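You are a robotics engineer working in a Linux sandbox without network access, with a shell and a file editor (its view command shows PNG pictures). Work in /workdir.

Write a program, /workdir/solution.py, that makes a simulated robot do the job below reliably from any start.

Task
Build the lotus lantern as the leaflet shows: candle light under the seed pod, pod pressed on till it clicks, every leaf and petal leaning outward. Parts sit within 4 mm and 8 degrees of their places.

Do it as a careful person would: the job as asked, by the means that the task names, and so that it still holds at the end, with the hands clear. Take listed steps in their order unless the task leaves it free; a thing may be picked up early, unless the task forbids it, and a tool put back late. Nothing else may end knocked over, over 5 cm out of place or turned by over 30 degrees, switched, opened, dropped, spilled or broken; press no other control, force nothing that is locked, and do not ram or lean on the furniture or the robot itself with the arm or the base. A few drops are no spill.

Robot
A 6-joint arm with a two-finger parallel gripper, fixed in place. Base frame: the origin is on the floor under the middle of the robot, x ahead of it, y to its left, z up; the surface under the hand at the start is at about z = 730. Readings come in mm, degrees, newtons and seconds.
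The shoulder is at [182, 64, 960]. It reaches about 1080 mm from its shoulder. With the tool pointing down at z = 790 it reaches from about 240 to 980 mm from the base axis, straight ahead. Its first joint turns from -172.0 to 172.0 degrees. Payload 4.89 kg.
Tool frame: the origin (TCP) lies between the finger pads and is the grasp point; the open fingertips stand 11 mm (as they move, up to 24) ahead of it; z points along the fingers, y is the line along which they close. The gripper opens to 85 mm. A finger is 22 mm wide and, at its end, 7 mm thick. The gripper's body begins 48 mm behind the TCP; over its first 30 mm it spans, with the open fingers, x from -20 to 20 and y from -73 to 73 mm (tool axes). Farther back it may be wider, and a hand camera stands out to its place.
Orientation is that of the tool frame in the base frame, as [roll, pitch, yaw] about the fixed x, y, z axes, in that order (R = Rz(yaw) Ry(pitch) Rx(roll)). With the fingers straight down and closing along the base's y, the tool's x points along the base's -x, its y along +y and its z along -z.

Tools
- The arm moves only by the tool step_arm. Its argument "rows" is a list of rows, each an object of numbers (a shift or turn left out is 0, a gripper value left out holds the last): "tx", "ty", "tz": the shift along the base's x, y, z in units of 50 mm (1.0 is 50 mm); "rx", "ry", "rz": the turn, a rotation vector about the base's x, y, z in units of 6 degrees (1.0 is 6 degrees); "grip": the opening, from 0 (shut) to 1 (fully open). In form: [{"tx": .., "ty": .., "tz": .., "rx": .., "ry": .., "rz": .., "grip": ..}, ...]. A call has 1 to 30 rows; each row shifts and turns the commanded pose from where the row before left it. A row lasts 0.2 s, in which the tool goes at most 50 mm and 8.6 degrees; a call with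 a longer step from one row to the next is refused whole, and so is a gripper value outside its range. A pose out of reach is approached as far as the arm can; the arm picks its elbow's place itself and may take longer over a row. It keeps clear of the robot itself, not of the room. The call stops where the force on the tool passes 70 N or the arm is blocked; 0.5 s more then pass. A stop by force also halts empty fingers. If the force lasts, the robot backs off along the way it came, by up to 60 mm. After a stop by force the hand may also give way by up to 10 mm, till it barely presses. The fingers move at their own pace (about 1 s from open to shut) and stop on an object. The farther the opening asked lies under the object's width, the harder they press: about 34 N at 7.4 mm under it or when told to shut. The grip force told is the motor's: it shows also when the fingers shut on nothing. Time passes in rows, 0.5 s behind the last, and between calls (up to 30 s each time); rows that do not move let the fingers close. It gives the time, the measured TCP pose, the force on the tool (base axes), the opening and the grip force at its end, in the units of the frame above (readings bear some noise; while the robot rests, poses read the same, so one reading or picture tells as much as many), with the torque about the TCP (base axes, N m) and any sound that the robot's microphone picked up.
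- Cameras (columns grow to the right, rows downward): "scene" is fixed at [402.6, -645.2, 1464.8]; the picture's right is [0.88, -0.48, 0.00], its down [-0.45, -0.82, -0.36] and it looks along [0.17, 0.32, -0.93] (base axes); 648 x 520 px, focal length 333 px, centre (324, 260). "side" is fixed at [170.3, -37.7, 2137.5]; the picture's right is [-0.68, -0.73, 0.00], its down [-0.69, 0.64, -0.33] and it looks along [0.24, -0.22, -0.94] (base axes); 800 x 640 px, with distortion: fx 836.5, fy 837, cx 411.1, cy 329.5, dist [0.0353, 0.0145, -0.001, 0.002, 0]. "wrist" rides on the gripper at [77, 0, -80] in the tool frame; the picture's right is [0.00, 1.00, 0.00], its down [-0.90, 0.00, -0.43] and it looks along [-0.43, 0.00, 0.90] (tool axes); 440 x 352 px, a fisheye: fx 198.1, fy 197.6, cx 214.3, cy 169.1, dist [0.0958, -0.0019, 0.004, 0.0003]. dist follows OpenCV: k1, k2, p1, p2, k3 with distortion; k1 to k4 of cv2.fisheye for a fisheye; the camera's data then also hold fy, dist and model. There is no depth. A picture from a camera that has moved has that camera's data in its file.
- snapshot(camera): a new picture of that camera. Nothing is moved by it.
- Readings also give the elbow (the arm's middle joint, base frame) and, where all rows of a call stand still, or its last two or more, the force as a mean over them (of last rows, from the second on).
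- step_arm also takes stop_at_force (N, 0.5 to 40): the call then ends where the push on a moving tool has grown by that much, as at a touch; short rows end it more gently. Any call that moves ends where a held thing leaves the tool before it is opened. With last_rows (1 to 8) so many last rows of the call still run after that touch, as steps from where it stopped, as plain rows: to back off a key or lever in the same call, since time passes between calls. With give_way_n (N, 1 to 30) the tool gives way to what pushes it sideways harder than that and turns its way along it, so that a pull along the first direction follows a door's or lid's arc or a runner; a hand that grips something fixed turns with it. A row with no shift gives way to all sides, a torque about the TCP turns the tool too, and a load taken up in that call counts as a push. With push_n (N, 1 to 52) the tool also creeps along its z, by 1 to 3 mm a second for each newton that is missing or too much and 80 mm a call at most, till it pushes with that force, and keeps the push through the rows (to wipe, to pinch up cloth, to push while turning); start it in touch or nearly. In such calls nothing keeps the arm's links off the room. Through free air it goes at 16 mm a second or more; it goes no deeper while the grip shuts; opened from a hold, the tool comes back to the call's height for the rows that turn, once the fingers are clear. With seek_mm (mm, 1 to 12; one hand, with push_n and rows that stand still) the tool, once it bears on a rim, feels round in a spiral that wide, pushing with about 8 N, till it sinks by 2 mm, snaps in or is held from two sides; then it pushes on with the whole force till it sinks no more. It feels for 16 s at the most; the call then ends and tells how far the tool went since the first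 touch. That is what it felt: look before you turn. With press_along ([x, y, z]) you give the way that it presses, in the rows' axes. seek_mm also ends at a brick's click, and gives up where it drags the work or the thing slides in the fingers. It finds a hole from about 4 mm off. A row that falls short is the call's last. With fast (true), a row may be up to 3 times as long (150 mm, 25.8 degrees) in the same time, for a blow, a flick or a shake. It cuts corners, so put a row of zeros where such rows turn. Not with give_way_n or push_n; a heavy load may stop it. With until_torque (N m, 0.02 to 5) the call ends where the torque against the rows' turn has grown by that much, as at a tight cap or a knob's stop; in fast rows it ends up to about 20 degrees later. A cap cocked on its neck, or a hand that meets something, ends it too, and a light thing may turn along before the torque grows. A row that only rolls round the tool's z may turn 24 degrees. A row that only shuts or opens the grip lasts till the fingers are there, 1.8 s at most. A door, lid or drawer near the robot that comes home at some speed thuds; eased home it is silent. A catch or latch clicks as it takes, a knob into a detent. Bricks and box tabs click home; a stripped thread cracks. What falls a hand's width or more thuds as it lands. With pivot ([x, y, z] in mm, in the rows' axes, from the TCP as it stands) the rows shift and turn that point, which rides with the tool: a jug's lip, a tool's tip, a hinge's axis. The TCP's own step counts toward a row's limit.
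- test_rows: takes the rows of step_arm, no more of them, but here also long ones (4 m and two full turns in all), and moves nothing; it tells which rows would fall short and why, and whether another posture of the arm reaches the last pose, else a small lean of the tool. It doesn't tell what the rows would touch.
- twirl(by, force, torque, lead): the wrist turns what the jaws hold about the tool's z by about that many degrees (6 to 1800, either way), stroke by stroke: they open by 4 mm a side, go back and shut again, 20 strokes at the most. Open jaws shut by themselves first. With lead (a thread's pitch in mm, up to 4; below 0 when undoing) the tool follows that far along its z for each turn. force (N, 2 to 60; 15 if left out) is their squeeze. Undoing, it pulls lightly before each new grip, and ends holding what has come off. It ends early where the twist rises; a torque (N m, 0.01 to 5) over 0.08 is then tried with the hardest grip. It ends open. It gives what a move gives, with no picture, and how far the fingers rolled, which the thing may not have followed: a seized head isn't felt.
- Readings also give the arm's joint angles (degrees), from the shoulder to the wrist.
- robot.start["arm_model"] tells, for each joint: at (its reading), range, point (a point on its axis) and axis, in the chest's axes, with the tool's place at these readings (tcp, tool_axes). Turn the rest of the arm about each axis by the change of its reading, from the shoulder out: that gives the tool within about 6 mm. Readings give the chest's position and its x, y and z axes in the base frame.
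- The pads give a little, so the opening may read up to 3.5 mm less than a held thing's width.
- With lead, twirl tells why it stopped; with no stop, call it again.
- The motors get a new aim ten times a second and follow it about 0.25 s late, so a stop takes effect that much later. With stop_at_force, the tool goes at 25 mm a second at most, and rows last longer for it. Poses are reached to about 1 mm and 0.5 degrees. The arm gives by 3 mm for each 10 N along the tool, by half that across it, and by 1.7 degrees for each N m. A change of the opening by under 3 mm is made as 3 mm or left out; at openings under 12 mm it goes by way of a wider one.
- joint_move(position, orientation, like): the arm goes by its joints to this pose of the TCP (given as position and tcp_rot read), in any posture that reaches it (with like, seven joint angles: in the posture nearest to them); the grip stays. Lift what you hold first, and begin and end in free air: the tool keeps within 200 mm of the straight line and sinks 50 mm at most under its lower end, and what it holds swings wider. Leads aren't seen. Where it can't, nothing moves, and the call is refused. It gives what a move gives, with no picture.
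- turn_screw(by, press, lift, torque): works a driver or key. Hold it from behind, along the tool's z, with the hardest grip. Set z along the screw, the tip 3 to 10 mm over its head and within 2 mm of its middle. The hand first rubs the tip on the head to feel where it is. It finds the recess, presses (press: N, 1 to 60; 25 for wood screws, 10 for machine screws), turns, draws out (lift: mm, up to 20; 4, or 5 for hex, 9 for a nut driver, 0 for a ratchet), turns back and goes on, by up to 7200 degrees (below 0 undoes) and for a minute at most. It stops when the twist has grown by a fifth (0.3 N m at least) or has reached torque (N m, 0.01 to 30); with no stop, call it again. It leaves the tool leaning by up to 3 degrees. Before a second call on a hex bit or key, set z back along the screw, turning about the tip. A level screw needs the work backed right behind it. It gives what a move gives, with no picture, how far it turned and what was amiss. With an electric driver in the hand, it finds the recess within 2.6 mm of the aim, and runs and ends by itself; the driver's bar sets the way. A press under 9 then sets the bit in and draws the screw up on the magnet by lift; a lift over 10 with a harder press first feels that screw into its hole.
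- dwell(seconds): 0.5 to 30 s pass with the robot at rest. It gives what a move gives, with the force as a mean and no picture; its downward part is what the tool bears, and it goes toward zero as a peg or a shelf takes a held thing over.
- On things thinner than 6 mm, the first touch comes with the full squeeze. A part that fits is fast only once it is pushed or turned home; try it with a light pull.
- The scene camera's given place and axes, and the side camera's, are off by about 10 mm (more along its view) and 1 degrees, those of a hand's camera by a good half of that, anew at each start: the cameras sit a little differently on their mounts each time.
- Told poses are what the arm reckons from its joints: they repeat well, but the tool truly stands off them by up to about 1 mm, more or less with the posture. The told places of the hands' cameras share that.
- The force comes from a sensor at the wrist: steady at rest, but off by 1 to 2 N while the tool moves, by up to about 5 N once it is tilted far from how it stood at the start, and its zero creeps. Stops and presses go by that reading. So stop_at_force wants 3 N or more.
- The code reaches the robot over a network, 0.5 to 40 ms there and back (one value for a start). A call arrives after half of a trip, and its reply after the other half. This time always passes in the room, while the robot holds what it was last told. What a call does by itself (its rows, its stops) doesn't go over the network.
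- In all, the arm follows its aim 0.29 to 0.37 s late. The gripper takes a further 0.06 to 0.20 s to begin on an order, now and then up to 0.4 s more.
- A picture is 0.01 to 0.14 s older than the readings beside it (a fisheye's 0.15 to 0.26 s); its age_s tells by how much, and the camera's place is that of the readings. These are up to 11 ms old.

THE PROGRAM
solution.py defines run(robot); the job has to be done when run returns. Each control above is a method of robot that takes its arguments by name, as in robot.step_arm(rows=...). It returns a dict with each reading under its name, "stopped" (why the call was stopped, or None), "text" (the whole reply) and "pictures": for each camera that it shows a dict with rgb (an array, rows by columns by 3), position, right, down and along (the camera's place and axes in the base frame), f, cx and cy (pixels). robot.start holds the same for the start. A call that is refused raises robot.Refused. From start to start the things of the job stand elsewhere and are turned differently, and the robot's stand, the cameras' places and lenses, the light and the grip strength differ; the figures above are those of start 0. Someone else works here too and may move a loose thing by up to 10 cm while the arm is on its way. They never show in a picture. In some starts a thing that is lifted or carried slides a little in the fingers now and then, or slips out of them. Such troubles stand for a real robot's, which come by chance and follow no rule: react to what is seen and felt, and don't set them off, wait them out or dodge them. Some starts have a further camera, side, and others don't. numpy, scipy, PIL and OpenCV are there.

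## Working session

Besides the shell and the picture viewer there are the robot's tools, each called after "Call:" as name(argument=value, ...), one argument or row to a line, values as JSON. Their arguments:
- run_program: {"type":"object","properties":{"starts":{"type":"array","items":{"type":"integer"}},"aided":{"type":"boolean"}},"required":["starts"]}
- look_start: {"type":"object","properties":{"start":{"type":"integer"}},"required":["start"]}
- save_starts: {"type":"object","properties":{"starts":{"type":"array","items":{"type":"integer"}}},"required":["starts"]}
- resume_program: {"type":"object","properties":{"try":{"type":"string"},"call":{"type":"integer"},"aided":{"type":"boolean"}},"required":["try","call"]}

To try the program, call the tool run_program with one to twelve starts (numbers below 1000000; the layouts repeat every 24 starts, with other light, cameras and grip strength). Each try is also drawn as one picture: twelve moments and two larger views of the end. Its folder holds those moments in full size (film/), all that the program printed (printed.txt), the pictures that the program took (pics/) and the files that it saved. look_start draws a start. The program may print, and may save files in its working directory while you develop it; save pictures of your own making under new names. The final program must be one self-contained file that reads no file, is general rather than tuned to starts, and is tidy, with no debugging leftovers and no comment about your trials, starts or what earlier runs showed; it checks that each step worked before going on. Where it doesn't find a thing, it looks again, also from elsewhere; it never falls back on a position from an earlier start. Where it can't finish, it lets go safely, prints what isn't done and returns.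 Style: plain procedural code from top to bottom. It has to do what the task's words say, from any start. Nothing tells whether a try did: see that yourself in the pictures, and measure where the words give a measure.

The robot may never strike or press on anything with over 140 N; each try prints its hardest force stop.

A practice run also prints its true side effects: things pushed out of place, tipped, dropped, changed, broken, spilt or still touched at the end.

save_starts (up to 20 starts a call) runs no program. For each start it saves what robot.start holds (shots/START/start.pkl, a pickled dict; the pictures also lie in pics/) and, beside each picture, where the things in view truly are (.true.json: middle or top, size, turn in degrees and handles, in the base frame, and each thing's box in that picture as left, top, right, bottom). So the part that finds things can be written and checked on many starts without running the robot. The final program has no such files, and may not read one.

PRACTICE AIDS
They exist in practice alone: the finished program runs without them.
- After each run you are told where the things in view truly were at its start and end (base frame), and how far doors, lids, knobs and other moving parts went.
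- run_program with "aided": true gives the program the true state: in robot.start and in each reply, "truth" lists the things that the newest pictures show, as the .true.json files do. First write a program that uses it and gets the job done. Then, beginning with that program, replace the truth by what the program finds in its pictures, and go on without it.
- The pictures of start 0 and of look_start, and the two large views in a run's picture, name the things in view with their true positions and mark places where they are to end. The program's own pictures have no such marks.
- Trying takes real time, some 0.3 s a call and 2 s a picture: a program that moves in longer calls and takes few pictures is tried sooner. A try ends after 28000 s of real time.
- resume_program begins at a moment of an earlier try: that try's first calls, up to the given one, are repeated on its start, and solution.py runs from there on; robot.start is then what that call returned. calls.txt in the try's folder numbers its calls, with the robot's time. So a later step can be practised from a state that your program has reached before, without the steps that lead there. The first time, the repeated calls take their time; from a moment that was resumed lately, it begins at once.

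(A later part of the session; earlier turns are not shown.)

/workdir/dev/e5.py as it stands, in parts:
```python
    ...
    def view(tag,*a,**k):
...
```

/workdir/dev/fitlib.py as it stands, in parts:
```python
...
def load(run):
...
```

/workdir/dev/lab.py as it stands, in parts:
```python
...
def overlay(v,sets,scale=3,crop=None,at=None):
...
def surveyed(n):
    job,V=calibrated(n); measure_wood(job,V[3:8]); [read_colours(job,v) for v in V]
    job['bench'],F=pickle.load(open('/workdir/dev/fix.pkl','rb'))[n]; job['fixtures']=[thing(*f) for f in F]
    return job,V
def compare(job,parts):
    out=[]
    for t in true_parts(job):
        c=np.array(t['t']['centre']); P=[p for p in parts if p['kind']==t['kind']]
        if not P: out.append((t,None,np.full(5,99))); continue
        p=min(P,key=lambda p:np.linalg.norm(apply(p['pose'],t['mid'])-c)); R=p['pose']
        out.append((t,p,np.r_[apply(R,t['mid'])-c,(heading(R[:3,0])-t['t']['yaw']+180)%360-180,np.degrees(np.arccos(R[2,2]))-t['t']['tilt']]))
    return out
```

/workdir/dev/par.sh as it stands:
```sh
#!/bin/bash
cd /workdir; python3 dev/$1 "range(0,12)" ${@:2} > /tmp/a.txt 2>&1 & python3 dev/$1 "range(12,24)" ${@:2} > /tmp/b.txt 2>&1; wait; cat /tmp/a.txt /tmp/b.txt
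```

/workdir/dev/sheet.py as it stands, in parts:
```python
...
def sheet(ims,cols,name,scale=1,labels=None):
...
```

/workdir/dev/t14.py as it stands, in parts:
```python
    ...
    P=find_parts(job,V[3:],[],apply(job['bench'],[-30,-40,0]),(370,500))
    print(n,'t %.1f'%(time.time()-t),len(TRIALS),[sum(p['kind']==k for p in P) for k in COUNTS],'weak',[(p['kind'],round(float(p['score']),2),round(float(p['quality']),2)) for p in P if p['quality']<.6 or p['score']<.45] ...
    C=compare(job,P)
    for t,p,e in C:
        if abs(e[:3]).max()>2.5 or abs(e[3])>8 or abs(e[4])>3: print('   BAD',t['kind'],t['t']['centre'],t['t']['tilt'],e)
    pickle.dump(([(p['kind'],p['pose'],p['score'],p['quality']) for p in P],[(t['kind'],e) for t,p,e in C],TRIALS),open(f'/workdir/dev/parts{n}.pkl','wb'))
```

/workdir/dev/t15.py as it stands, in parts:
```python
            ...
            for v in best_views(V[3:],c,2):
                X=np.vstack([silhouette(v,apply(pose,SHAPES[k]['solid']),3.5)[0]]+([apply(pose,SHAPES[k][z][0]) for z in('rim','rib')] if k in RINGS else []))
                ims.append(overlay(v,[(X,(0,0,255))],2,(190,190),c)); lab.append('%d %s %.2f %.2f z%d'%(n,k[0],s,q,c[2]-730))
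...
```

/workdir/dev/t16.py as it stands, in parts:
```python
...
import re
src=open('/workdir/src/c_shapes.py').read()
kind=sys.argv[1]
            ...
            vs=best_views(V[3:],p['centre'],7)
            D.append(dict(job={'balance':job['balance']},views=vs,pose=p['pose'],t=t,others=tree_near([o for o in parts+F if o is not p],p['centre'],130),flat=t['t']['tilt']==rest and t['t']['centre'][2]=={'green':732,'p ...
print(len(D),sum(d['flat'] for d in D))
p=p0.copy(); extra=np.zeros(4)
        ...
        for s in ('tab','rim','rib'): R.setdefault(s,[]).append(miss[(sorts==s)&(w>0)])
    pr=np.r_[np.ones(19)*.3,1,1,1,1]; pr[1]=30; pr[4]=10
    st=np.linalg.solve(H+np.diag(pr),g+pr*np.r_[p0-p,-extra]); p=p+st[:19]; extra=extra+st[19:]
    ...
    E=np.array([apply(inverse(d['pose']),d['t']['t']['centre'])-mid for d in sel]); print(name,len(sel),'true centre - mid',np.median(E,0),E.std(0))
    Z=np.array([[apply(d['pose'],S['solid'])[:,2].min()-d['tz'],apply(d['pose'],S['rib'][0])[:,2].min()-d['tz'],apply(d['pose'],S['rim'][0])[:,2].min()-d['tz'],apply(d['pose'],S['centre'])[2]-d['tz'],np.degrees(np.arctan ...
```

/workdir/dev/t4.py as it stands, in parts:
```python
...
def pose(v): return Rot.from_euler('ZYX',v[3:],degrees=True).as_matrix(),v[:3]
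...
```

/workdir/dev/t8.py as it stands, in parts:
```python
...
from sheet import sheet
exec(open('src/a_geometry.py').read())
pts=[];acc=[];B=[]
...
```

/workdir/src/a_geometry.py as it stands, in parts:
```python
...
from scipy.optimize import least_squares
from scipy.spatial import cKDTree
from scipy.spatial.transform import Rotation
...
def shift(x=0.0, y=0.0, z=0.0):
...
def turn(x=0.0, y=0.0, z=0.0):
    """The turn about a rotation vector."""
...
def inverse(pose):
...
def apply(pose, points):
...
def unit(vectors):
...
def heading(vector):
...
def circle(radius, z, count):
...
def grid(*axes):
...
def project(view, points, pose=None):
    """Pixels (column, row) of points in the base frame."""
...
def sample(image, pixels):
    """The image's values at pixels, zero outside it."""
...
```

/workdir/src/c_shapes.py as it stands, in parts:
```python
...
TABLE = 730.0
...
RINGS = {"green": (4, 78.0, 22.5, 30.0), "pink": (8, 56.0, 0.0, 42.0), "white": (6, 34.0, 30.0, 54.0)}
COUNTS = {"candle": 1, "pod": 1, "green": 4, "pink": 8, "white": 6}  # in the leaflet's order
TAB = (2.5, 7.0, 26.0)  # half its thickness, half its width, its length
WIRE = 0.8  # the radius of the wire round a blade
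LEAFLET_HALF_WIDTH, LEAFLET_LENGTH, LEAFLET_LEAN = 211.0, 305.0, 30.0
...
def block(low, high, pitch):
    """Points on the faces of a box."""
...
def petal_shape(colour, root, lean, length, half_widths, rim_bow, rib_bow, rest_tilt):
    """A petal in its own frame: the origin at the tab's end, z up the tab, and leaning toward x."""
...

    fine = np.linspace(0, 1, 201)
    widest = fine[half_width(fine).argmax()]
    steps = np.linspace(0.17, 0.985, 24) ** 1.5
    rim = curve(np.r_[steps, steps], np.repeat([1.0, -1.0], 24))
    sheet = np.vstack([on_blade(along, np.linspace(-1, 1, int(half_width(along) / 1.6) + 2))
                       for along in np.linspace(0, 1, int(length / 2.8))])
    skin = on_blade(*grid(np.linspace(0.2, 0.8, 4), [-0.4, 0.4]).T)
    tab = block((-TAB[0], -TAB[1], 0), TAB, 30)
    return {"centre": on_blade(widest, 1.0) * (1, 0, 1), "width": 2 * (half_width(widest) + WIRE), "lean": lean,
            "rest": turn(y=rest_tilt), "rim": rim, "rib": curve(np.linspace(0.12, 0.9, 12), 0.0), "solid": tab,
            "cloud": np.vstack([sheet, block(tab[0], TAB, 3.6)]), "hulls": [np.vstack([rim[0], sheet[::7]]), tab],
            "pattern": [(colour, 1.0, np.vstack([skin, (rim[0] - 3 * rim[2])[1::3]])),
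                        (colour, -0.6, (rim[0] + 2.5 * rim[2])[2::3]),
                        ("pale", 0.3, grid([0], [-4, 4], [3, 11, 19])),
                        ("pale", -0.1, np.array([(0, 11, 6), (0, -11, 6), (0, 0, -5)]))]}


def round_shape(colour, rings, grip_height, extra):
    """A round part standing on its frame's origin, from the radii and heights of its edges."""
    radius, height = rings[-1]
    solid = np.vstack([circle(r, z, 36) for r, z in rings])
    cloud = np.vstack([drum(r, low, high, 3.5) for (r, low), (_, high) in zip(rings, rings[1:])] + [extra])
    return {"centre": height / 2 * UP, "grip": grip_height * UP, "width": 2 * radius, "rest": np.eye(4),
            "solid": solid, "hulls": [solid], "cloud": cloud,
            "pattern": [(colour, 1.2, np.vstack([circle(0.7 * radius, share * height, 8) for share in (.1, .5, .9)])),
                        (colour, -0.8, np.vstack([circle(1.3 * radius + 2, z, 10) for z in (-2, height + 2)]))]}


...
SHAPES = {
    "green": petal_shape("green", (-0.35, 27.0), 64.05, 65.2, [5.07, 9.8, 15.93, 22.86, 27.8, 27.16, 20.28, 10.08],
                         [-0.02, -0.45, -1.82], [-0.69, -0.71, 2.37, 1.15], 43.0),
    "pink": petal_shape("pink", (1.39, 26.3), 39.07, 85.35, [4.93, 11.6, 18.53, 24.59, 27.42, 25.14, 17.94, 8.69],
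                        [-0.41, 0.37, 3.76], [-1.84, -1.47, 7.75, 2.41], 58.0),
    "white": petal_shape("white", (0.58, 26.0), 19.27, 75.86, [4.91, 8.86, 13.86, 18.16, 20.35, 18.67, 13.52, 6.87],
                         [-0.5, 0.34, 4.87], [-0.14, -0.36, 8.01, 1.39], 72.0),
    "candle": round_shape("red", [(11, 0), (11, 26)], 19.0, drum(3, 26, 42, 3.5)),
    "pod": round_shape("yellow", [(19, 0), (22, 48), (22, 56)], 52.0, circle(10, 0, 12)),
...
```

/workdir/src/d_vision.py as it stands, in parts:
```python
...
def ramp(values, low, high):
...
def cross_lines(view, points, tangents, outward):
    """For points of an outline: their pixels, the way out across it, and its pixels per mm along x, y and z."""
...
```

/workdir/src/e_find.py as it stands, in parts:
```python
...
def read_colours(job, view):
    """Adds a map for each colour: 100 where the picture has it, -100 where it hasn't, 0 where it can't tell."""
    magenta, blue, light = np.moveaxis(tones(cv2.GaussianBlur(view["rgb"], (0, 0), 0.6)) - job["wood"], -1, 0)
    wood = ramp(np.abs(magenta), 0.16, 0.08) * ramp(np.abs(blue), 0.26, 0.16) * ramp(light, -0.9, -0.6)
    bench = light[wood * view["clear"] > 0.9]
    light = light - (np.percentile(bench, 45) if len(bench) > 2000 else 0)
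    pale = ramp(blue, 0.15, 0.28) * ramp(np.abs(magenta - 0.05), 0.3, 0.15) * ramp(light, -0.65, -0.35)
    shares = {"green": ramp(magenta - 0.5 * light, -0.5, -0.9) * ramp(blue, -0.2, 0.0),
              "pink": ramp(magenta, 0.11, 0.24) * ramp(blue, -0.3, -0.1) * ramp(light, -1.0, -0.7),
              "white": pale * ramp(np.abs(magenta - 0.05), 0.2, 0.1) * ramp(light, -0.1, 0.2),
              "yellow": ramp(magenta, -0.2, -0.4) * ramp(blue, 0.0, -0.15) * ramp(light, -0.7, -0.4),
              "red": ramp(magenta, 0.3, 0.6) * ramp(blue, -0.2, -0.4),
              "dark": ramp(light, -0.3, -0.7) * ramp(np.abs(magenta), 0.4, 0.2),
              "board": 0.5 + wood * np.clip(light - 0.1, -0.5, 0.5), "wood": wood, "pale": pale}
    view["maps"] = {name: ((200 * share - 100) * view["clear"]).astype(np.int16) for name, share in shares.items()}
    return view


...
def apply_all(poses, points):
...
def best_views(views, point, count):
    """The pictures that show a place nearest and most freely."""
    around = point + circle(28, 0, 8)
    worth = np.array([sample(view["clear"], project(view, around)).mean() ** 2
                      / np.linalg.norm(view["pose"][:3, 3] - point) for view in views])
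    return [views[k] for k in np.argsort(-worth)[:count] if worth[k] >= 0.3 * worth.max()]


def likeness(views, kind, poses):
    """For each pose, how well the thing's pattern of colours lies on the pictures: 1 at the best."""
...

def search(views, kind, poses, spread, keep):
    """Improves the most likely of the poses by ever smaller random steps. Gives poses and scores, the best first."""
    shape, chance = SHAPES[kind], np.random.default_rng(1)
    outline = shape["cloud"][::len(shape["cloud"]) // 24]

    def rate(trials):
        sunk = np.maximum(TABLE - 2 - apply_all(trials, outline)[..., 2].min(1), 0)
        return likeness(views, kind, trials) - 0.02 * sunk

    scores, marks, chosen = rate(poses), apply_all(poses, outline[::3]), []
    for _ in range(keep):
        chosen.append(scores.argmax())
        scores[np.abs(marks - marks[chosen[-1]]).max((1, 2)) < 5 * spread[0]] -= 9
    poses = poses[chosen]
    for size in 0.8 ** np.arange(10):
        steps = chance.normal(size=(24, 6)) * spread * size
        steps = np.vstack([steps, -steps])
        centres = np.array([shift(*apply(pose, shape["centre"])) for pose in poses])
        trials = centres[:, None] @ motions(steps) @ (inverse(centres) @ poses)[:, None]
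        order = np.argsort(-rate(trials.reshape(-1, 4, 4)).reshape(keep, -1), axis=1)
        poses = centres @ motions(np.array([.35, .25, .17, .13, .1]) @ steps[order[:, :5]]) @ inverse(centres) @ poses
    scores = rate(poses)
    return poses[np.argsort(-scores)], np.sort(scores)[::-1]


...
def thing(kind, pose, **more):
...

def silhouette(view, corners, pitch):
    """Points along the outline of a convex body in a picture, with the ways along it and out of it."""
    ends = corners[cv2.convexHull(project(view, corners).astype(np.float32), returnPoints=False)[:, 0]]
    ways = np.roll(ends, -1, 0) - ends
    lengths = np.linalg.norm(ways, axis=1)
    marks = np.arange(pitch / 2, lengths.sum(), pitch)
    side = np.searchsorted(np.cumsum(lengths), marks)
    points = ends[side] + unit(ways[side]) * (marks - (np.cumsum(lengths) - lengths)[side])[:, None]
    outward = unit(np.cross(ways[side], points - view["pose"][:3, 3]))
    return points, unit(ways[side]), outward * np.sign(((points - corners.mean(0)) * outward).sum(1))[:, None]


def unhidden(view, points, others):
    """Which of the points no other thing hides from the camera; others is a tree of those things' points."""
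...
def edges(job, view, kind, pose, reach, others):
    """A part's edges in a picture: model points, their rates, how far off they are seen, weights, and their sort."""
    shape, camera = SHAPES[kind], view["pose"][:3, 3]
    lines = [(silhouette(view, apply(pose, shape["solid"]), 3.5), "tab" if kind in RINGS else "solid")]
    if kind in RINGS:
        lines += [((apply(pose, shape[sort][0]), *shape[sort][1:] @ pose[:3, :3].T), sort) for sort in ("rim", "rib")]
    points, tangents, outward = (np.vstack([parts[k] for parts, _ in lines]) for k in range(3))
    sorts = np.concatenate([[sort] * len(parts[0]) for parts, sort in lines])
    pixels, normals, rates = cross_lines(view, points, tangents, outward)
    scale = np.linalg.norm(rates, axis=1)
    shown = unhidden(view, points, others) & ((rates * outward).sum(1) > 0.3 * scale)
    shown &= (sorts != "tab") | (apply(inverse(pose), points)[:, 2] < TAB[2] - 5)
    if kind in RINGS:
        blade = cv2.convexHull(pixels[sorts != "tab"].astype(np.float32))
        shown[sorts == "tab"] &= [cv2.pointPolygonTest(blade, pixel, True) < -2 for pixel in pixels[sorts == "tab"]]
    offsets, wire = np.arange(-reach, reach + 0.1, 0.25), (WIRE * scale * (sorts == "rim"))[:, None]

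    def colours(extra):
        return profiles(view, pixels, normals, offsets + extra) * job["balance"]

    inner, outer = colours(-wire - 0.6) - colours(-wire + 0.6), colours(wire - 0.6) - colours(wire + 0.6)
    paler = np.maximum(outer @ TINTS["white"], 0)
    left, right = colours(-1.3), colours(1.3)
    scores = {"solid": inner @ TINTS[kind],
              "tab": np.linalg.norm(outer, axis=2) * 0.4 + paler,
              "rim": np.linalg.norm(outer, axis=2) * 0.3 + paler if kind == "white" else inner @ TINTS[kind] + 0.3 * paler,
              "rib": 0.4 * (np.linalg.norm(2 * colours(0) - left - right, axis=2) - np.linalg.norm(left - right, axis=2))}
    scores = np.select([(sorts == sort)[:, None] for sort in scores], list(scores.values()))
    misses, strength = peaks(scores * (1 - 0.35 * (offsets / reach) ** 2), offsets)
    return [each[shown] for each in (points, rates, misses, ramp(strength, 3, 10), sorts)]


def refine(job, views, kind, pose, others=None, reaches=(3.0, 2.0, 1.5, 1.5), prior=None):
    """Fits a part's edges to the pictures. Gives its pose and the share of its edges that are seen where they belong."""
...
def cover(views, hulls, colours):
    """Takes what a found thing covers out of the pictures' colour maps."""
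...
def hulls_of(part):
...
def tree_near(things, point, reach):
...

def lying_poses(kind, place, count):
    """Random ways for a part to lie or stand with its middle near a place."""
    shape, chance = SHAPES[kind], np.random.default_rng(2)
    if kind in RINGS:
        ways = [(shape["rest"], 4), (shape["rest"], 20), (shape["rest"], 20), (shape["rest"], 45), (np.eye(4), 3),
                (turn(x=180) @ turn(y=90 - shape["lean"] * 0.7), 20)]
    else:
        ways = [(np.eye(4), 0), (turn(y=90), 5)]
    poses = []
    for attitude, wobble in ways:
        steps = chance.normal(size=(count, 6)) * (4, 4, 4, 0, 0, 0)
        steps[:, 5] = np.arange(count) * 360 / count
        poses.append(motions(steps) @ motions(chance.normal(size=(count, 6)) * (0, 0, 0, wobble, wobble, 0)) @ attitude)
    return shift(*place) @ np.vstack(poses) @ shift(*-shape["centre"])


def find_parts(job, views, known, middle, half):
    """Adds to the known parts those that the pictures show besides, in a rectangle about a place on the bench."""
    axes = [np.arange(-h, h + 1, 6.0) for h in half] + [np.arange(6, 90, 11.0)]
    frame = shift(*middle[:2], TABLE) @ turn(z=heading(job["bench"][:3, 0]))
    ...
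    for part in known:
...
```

```bash
cd /workdir && python3 - <<'E'
s=open('src/e_find.py').read()
a=s.index("    shape, camera = SHAPES[kind], view"); b=s.index("    offsets, wire = np.arange")
s=s[:a]+'''    shape, camera = SHAPES[kind], apply(inverse(pose), view["pose"][:3, 3])
    if kind in RINGS:
        tab = shape["tab"] * (np.sign(camera[0]), 1, 1)
        blade = cv2.convexHull(project(view, apply(pose, shape["rim"][0])).astype(np.float32))
        free = [cv2.pointPolygonTest(blade, pixel, True) < -2 for pixel in project(view, apply(pose, tab[0]))]
        lines = {"tab": tab[:, (tab[2] @ unit(camera) < 0.15) & free], "rim": shape["rim"], "rib": shape["rib"]}
        lines = {sort: (apply(pose, each[0]), *each[1:] @ pose[:3, :3].T) for sort, each in lines.items()}
    else:
        lines = {"solid": silhouette(view, apply(pose, shape["hulls"][0]), 3.5)}
    points, tangents, outward = (np.vstack(each) for each in zip(*lines.values()))
    sorts = np.repeat(list(lines), [len(each[0]) for each in lines.values()])
    pixels, normals, rates = cross_lines(view, points, tangents, outward)
    scale = np.linalg.norm(rates, axis=1)
    shown = unhidden(view, points, others) & ((rates * outward).sum(1) > 0.3 * scale)
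'''+s[b:]
s=s.replace('ramp(np.abs(magenta - 0.05), 0.2, 0.1) * ramp(light, -0.1, 0.2)','ramp(np.abs(magenta - 0.05), 0.2, 0.1) * ramp(light, -0.35, -0.05)').replace("pale = ramp(blue, 0.15, 0.28)","pale = ramp(blue, 0.13, 0.26)")
open('src/e_find.py','w').write(s)
s=open('src/c_shapes.py').read()
s=s.replace('''    tab = block((-TAB[0], -TAB[1], 0), TAB, 30)
''','''    tab = block((-TAB[0], -TAB[1], 0), TAB, 30)
    outward = np.repeat([(0, -1, 0), (0, 1, 0), (0, 0, -1)], [6, 6, 4], axis=0)
    face = np.vstack([grid(TAB[:1], [-TAB[1], TAB[1]], np.linspace(2, 20, 6)), grid(TAB[:1], [-4.5, -1.5, 1.5, 4.5], [0])])
''').replace(''', "solid": tab,''',''',
            "tab": np.array([face, np.cross((1, 0, 0), outward), outward]),''').replace('"solid": solid, ','')
s=s.replace("TAB = (2.5, 7.0, 26.0)","TAB = (2.5, 6.8, 26.0)")
s=s.replace("(1.39, 26.3)","(-0.8, 26.3)").replace("(0.58, 26.0)","(-1.0, 26.0)")
open('src/c_shapes.py','w').write(s)
s=open('dev/t16.py').read()
s=s.replace("pr[1]=30; ","").replace("S['solid']","S['hulls'][1]").replace("pose=p['pose'],t=t","pose=p['pose']@shift(dict(pink=2.2,white=1.6,green=0)[kind]*float(sys.argv[2])),t=t").replace("np.ones(19)*.3,1,1,1,1","np.ones(19)*.3,1e5,1,1,1")
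open('dev/t16.py','w').write(s)
s=open('dev/t15.py').read()
s=s.replace("X=np.vstack([silhouette(v,apply(pose,SHAPES[k]['solid']),3.5)[0]]+([apply(pose,SHAPES[k][z][0]) for z in('rim','rib')] if k in RINGS else []))","X=wire(v,k,pose)")
open('dev/t15.py','w').write(s)
open('dev/lab.py','a').write('''def wire(v,k,pose): return np.vstack([silhouette(v,apply(pose,SHAPES[k]['hulls'][-1]),3.5)[0]]+([apply(pose,SHAPES[k][z][0]) for z in('rim','rib')] if k in RINGS else []))
''')
E
(python3 dev/t16.py pink 1 > /tmp/a.txt 2>&1 & python3 dev/t16.py green 1 >/tmp/b.txt 2>&1; python3 dev/t16.py white 1 >>/tmp/b.txt 2>&1; wait; cat /tmp/a.txt /tmp/b.txt | grep -v '^[1-5] ')
```

```text
160 71
0 {'tab': 0.38, 'rim': 0.24, 'rib': 0.35} [-1.19 26.1  38.88 85.4 ] [-0.   -0.    0.06  0.06]
6 {'tab': 0.23, 'rim': 0.18, 'rib': 0.28} [-1.51 25.9  39.08 85.47] [-0.   -0.07  0.12  0.07]
petal_shape("pink", (-1.51, 25.9), 39.08, 85.47, [4.94, 11.09, 18.15, 24.3, 27.26, 25.1, 17.97, 8.77],
 [-0.88, 0.46, 3.77], [-0.87, -0.93, 7.34, 2.19], 58.0)
bbox [55.09 54.54 92.25] [57.0, 55.0, 92.0] width 56.157765815115035 centre [24.75  0.   52.47]
flat 71 true centre - mid [ 0.64 -0.07 -0.22] [0.73 0.74 0.72]
  z tab,rib,rim,centre,tilt [-0.2   1.64  6.09  8.74 58.  ] [0.54 0.53 0.53 0.53 0.09]
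stand 20 true centre - mid [ 0.45 -0.12 -0.5 ] [0.47 0.55 0.38]
  z tab,rib,rim,centre,tilt [13.2  43.28 43.2  64.42  3.06] [0.33 0.31 0.29 0.23 0.49]
92 59
0 {'tab': 0.36, 'rim': 0.22, 'rib': 0.32} [-0.69 26.52 63.79 65.08] [-0.    0.04  0.06  0.06]
6 {'tab': 0.23, 'rim': 0.17, 'rib': 0.27} [-0.93 26.2  63.65 64.84] [-0.    0.05  0.09  0.08]
petal_shape("green", (-0.93, 26.2), 63.65, 64.84, [5.08, 9.63, 15.8, 22.67, 27.52, 26.96, 20.09, 9.93],
 [-0.69, -0.4, -1.94], [-0.64, -0.7, 2.48, 1.38], 43.0)
bbox [59.67 56.08 54.97] [62.0, 57.0, 55.0] width 57.685160772074035 centre [26.97  0.   42.18]
flat 59 true centre - mid [ 0.08 -0.16  0.14] [0.76 0.8  0.72]
  z tab,rib,rim,centre,tilt [-0.54  2.42  3.07 13.58 43.  ] [0.66 0.66 0.66 0.66 0.08]
stand 12 true centre - mid [ 0.    0.07 -0.35] [0.87 0.57 0.72]
  z tab,rib,rim,centre,tilt [12.98 40.1  41.57 53.62  3.47] [0.57 0.55 0.54 0.43 0.42]
78 47
0 {'tab': 0.38, 'rim': 0.31, 'rib': 0.28} [-1.54 25.66 18.77 76.15] [-0.    0.23 -0.09 -0.29]
6 {'tab': 0.22, 'rim': 0.25, 'rib': 0.23} [-1.76 25.31 18.93 76.06] [-0.    0.22 -0.04 -0.29]
petal_shape("white", (-1.76, 25.31), 18.93, 76.06, [4.91, 9.32, 14.29, 18.62, 20.61, 19.04, 13.79, 6.8],
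 [-0.94, 0.23, 4.93], [0.35, -0.6, 8.07, 1.19], 72.0)
bbox [26.71 41.24 97.26] [28.0, 41.0, 97.0] width 42.846939271678075 centre [13.51  0.   55.05]
flat 47 true centre - mid [ 0.32  0.03 -0.41] [0.66 0.58 0.97]
  z tab,rib,rim,centre,tilt [-0.17  1.87  6.08  6.39 71.98] [0.53 0.54 0.54 0.54 0.11]
stand 1 true centre - mid [ 0.63  0.68 -0.25] [0. 0. 0.]
  z tab,rib,rim,centre,tilt [12.55 44.78 42.54 67.06  2.86] [0. 0. 0. 0. 0.]
```

```bash
cd /workdir && python3 - <<'E'
s=open('src/c_shapes.py').read()
a=s.index('    "green": petal_shape'); b=s.index('    "candle": round_shape')
s=s[:a]+'''    "green": petal_shape("green", (-0.75, 26.2), 63.65, 64.84, [5.08, 9.63, 15.8, 22.67, 27.52, 26.96, 20.09, 9.93],
                         [-0.69, -0.4, -1.94], [-0.64, -0.7, 2.48, 1.38], 43.0),
    "pink": petal_shape("pink", (-1.35, 25.9), 39.08, 85.47, [4.94, 11.09, 18.15, 24.3, 27.26, 25.1, 17.97, 8.77],
                        [-0.88, 0.46, 3.77], [-0.87, -0.93, 7.34, 2.19], 58.0),
    "white": petal_shape("white", (-1.6, 25.5), 18.93, 76.06, [4.91, 9.32, 14.29, 18.62, 20.61, 19.04, 13.79, 6.8],
                         [-0.94, 0.23, 4.93], [0.35, -0.6, 8.07, 1.19], 72.0),
'''+s[b:]
s=s.replace("TAB = (2.5, 6.8, 26.0)","TAB = (2.35, 6.85, 26.0)").replace('"width": 2 * (half_width(widest) + WIRE)','"width": 2 * half_width(widest) + 0.5')
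open('src/c_shapes.py','w').write(s)
s=open('src/e_find.py').read()
s=s.replace('''    return [each[shown] for each''','''    misses -= np.where(sorts == "rim", -0.29 if kind == "white" else 0.07, 0.08 * (sorts == "tab"))
    return [each[shown] for each''')
s=s.replace('''def search(views, kind, poses, spread, keep):
    """Improves the most likely of the poses by ever smaller random steps. Gives poses and scores, the best first."""
    shape, chance = SHAPES[kind], np.random.default_rng(1)
    outline = shape["cloud"][::len(shape["cloud"]) // 24]

    def rate(trials):
        sunk = np.maximum(TABLE - 2 - apply_all(trials, outline)[..., 2].min(1), 0)
        return likeness(views, kind, trials) - 0.02 * sunk

    scores, marks, chosen = rate(poses), apply_all(poses, outline[::3]), []
''','''def oddness(kind, poses):
    """How unlikely it is that a part rests like that: sunk into the bench, above it, or far from its usual lie."""
    shape = SHAPES[kind]
    lowest = apply_all(poses, np.vstack([hull[::1 + len(hull) // 16] for hull in shape["hulls"]]))[..., 2].min(1) - TABLE
    upright = np.maximum(poses[:, 2, :3] @ shape["rest"][2, :3], poses[:, 2, 2])
    return ramp(lowest, -1, -40) + 0.04 * ramp(lowest, 2, 12) + ramp(lowest, 16, 200) + 0.08 * ramp(upright, 1, 0)


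def search(views, kind, poses, spread, keep, resting=False):
    """Improves the most likely of the poses by ever smaller random steps. Gives poses and scores, the best first."""
    shape, chance = SHAPES[kind], np.random.default_rng(1)

    def rate(trials):
        return likeness(views, kind, trials) - (oddness(kind, trials) if resting else 0)

    scores, marks, chosen = rate(poses), apply_all(poses, shape["cloud"][::len(shape["cloud"]) // 8]), []
''').replace("< 5 * spread[0]]","< 8 * spread[0]]")
a=s.index("def find_parts"); 
s=s[:a]+'''def chart(views, cells, colours):
    """For each colour, how much the pictures agree that the places have it: from -1 (not, or unseen) to 1."""
    sums, weights = -25, 0.25
    for view in views:
        pixels = project(view, cells)
        weight = np.minimum(330 / np.linalg.norm(cells - view["pose"][:3, 3].astype(np.float32), axis=-1), 1) ** 3
        sums = sums + weight * np.array([sample(view["maps"][colour], pixels) for colour in colours])
        weights = weights + weight * sample(view["clear"], pixels)
    return sums / (100 * weights)


def fit_part(job, views, kind, place, others):
    """The best pose for a part near a place, with its likeness and the share of its edges that are seen."""
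    poses, scores = search(views[:4], kind, lying_poses(kind, place, 200), (2.5, 2.5, 2.5, 8, 8, 8), 5, True)
    if kind in RINGS:
        centre = apply(poses[0], SHAPES[kind]["centre"])
        poses = np.vstack([poses, lying_poses(kind, centre, 200, 1.5)])
        poses, scores = search(views, kind, poses, (1.5, 1.5, 1.5, 6, 6, 6), 5, True)
    fits = [refine(job, views, kind, pose, others) for pose in poses[scores > scores[0] - 0.08][:4]]
    poses, qualities = (np.array(each) for each in zip(*fits))
    scores = likeness(views, kind, poses) - oddness(kind, poses)
    best = np.argmax(scores + qualities)
    return poses[best], scores[best], qualities[best]


def find_parts(job, views, known, middle, half):
    """Adds to the known parts those that the pictures show besides, in a rectangle about a place on the bench."""
    axes = [np.arange(-h, h + 1, 6.0) for h in half] + [np.arange(6, 90, 11.0)]
    frame = shift(*middle[:2], TABLE) @ turn(z=heading(job["bench"][:3, 0]))
    cells = apply(frame, grid(*axes)).astype(np.float32).reshape(*map(len, axes), 3)
    colours = [SHAPES[kind]["pattern"][0][0] for kind in COUNTS] + ["pale"]
    views = [dict(view, maps={colour: view["maps"][colour].copy() for colour in colours}) for view in views]
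    for part in known:
        cover(views, hulls_of(part), colours)
    possible = job["table"].find_simplex(cells[..., :2]) >= 0
    for leaflet in job["fixtures"][:2]:
        cover(views, hulls_of(leaflet), ["white", "pale"])
        x, y, _ = np.moveaxis(apply(inverse(leaflet["pose"] @ turn(y=LEAFLET_LEAN)), cells), -1, 0)
        possible &= (x < -3 - 10 * (cells[..., 2] > TABLE + 20)) | (np.abs(y) > LEAFLET_HALF_WIDTH)
    parts = list(known)
    for kind, shares in zip(COUNTS, chart(views, cells, colours[:-1])):
        shares = np.where(possible, cv2.GaussianBlur(shares, (0, 0), SHAPES[kind]["width"] / 30), -1)
        colour, trials = SHAPES[kind]["pattern"][0][0], 0
        while shares.max() > -0.25 and trials < 2 * COUNTS[kind] + 2:
            place = cells[np.unravel_index(shares.argmax(), shares.shape)].astype(float)
            peak = shares.max()
            shares[np.linalg.norm((cells - place) * (1, 1, 0.7), axis=-1) < 20] = -1
            near = best_views(views, place, 6)
            if np.mean([sample(view["maps"][colour], project(view, place + circle(6, 0, 6))) for view in near]) < 0:
                continue
            trials += 1
            pose, score, quality = fit_part(job, near, kind, place, tree_near(parts + job["fixtures"], place, 130))
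            TRIALS.append((kind, place, peak, score, quality))
            if score > 0.22 and quality > 0.4 and score + quality > 0.8:
                parts.append(thing(kind, pose, quality=quality, score=score))
                cover(views, hulls_of(parts[-1]), colours)
    return parts
TRIALS = []
'''
s=s.replace("def lying_poses(kind, place, count):","def lying_poses(kind, place, count, scatter=4.0):").replace("steps = chance.normal(size=(count, 6)) * (4, 4, 4, 0, 0, 0)","steps = chance.normal(size=(count, 6)) * (1, 1, 1.5, 0, 0, 0) * scatter")
s=s.replace("    return [views[k] for k in np.argsort(-worth)[:count] if worth[k] >= 0.3 * worth.max()]","    return [views[k] for k in np.argsort(-worth)[:min(count, max(3, np.sum(worth > 0.3 * worth.max())))]]")
s=s.replace('''def silhouette(''','''def find_table(job, views):
    """The bare places on the bench, and the stretch of the bench that they span."""
    cells = apply(job["bench"], grid(np.arange(-560, 480, 8), np.arange(-680, 600, 8))).astype(np.float32)
    job["bare"] = cKDTree(cells[chart(views, cells, ["wood"])[0] > 0.2])
    job["table"] = Delaunay(cv2.convexHull(job["bare"].data[:, :2].astype(np.float32))[:, 0])


def silhouette(''')
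open('src/e_find.py','w').write(s)
s=open('src/a_geometry.py').read()
s=s.replace("import cKDTree","import Delaunay, cKDTree")
open('src/a_geometry.py','w').write(s)
s=open('dev/lab.py').read()
s=s.replace("job['fixtures']=[thing(*f) for f in F]\n","job['fixtures']=[thing(*f) for f in F]; find_table(job,V)\n")
s=s.replace("(heading(R[:3,0])-t['t']['yaw']+180)%360-180,","((heading(R[:3,0])-t['t']['yaw']+180)%360-180)*abs(R[2,2]),")
open('dev/lab.py','w').write(s)
E
sed -i "s/p\['quality'\]<.6 or p\['score'\]<.45/p['quality']+p['score']<1.05/; s/abs(e\[3\])>8/abs(e[3])>5/" dev/t14.py; dev/par.sh t14.py
```

```text
Traceback (most recent call last):
  File "/workdir/dev/t14.py", line 3, in <module>
    job,V=surveyed(n); t=time.time(); TRIALS.clear()
          ~~~~~~~~^^^
  File "/workdir/dev/lab.py", line 37, in surveyed
    job['bench'],F=pickle.load(open('/workdir/dev/fix.pkl','rb'))[n]; job['fixtures']=[thing(*f) for f in F]; find_table(job,V)
                                                                                                              ~~~~~~~~~~^^^^^^^
  File "/workdir/src/e_find.py", line 139, in find_table
    cells = apply(job["bench"], grid(np.arange(-560, 480, 8), np.arange(-680, 600, 8))).astype(np.float32)
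            ~~~~~^^^^^^^^^^^^^^^^^^^^^^^^^^^^^^^^^^^^^^^^^^^^^^^^^^^^^^^^^^^^^^^^^^^^^^
  File "/workdir/src/a_geometry.py", line 35, in apply
    return np.asarray(points, float) @ pose[:3, :3].T + pose[:3, 3]
           ~~~~~~~~~~~~~~~~~~~~~~~~~~^~~~~~~~~~~~~~~~
ValueError: matmul: Input operand 1 has a mismatch in its core dimension 0, with gufunc signature (n?,k),(k,m?)->(n?,m?) (size 3 is different from 2)
Traceback (most recent call last):
  File "/workdir/dev/t14.py", line 3, in <module>
    job,V=surveyed(n); t=time.time(); TRIALS.clear()
          ~~~~~~~~^^^
  File "/workdir/dev/lab.py", line 37, in surveyed
    job['bench'],F=pickle.load(open('/workdir/dev/fix.pkl','rb'))[n]; job['fixtures']=[thing(*f) for f in F]; find_table(job,V)
                                                                                                              ~~~~~~~~~~^^^^^^^
  File "/workdir/src/e_find.py", line 139, in find_table
    cells = apply(job["bench"], grid(np.arange(-560, 480, 8), np.arange(-680, 600, 8))).astype(np.float32)
            ~~~~~^^^^^^^^^^^^^^^^^^^^^^^^^^^^^^^^^^^^^^^^^^^^^^^^^^^^^^^^^^^^^^^^^^^^^^
  File "/workdir/src/a_geometry.py", line 35, in apply
    return np.asarray(points, float) @ pose[:3, :3].T + pose[:3, 3]
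           ~~~~~~~~~~~~~~~~~~~~~~~~~~^~~~~~~~~~~~~~~~
ValueError: matmul: Input operand 1 has a mismatch in its core dimension 0, with gufunc signature (n?,k),(k,m?)->(n?,m?) (size 3 is different from 2)
```

```bash
cd /workdir && sed -i 's/np.arange(-680, 600, 8)))/np.arange(-680, 600, 8), [0]))/' src/e_find.py; dev/par.sh t14.py
```

```text
0 t 11.8 40 [1, 1, 4, 8, 8] weak [('white', 0.42, 0.49), ('white', 0.41, 0.51), ('white', 0.26, 0.55)]
1 t 12.9 41 [1, 1, 4, 8, 7] weak [('white', 0.31, 0.51)]
2 t 12.8 41 [1, 1, 4, 8, 8] weak [('white', 0.4, 0.49), ('white', 0.27, 0.62)]
3 t 12.0 39 [1, 1, 4, 8, 8] weak [('white', 0.37, 0.45), ('white', 0.33, 0.58)]
   BAD white [418.0, -677.0, 736.0] 72 [ 0.57  0.53  3.17 -0.91  1.38]
4 t 11.5 38 [1, 1, 4, 8, 5] weak []
   BAD white [808.0, -479.0, 759.0] 45 [ -55.52 -190.73  -22.96   12.99   27.79]
5 t 10.4 42 [1, 1, 4, 8, 8] weak [('white', 0.46, 0.43), ('white', 0.27, 0.57)]
6 t 11.2 41 [1, 1, 4, 8, 7] weak [('white', 0.44, 0.45)]
7 t 11.3 39 [1, 1, 4, 8, 6] weak []
8 t 11.5 42 [1, 1, 4, 8, 8] weak [('pink', 0.34, 0.68), ('white', 0.48, 0.55), ('white', 0.37, 0.52), ('white', 0.28, 0.53)]
9 t 13.0 44 [1, 1, 4, 8, 7] weak [('pod', 0.33, 0.7), ('white', 0.43, 0.48)]
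10 t 10.7 38 [1, 1, 4, 8, 6] weak []
11 t 11.0 38 [1, 1, 4, 8, 6] weak [('white', 0.4, 0.42)]
   BAD pink [-11.0, 853.0, 734.0] 58 [-0.33 -2.25  2.53 -0.14  1.11]
   BAD white [436.0, 751.0, 736.0] 73 [  34.18 -150.05   55.07  -55.72  -69.61]
12 t 12.2 41 [1, 1, 4, 8, 7] weak [('pink', 0.49, 0.51), ('pink', 0.42, 0.6), ('white', 0.28, 0.55)]
   BAD green [602.0, -738.0, 732.0] 43 [ 5.86 -1.18 -1.92  4.11  0.61]
   BAD green [457.0, -508.0, 732.0] 43 [ 2.66 -1.64 -0.84 -0.63  1.1 ]
   BAD green [803.0, -588.0, 768.0] 3 [ 2.8   1.37 -0.63 -0.81  0.05]
   BAD pink [849.0, -15.0, 734.0] 58 [-1.74  2.58  2.17  1.04  1.13]
   BAD white [621.0, -474.0, 750.0] 58 [ 2.54 -0.57 -1.46  0.48  1.02]
   BAD white [755.0, -716.0, 736.0] 72 [ 2.96  0.53 -0.73 -0.31 -2.01]
13 t 11.0 38 [1, 1, 4, 8, 6] weak []
14 t 12.7 43 [1, 1, 4, 8, 7] weak [('white', 0.44, 0.5)]
15 t 11.9 41 [1, 1, 4, 7, 8] weak [('white', 0.42, 0.47), ('white', 0.27, 0.54)]
   BAD pink [764.0, -223.0, 734.0] 58 [-75.13 102.77  22.15  72.34  -6.37]
16 t 11.5 41 [1, 1, 4, 8, 7] weak [('white', 0.37, 0.56)]
17 t 11.5 44 [1, 1, 4, 8, 8] weak [('white', 0.4, 0.57), ('white', 0.28, 0.64)]
18 t 12.4 44 [1, 1, 4, 8, 7] weak [('white', 0.36, 0.49)]
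   BAD green [819.0, -732.0, 732.0] 43 [ 0.65  0.2  -0.81  6.55  0.75]
   BAD white [475.0, -344.0, 736.0] 72 [ 1.41  2.97  1.35  1.8  -0.63]
19 t 11.2 41 [1, 1, 4, 8, 8] weak [('white', 0.39, 0.47), ('white', 0.31, 0.51)]
20 t 10.9 40 [1, 1, 4, 8, 8] weak [('pink', 0.47, 0.58), ('pink', 0.37, 0.62), ('white', 0.45, 0.45), ('white', 0.26, 0.56)]
   BAD pink [737.0, -211.0, 744.0] 48 [-2.55 -1.75  0.45  1.1   0.37]
   BAD white [657.0, -600.0, 753.0] 84 [-0.42 -1.62 -3.46  2.6   0.32]
21 t 12.3 44 [1, 1, 4, 8, 7] weak [('white', 0.41, 0.46)]
22 t 11.4 40 [1, 1, 4, 8, 5] weak []
   BAD white [446.0, 675.0, 740.0] 67 [-0.98 -4.96 -0.43  8.82  9.15]
   BAD white [433.0, 643.0, 737.0] 73 [12.02 27.04  2.57 31.08  3.15]
23 t 11.3 41 [1, 1, 4, 8, 7] weak [('pink', 0.28, 0.76), ('white', 0.39, 0.44)]
```

```bash
cd /workdir && cat > dev/t15.py <<'E'
from lab import *
ims=[];lab=[]
for n in eval(sys.argv[1]):
    job,V=surveyed(n); P,_,_=pickle.load(open(f'/workdir/dev/parts{n}.pkl','rb'))
    for k,pose,s,q in P:
        c=apply(pose,SHAPES[k]['centre'])
        if eval(sys.argv[2]):
            for v in best_views(V[3:],c,2):
                ims.append(overlay(v,[(wire(v,k,pose),(0,0,255))],2,(190,190),c)); lab.append('%d %s %.2f %.2f z%d'%(n,k[0],s,q,c[2]-730))
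    for t,p,e in compare(job,[thing(k,pose) for k,pose,s,q in P]):
        if abs(e).max()>5.5:
            c=np.array(t['t']['centre'])
            for v in best_views(V[3:],c,4)[:4]:
                ims.append(overlay(v,[(wire(v,t['kind'],t['pose'])[::3],(255,0,0))],2,(190,190),c)); lab.append('%d miss'%n)
sheet(ims[:48],8,'/workdir/v/a.png',1,lab)
E
python3 dev/t15.py "[0,4,11,12,15,22]" "s+q<.95"
```

```text
(no output)
```

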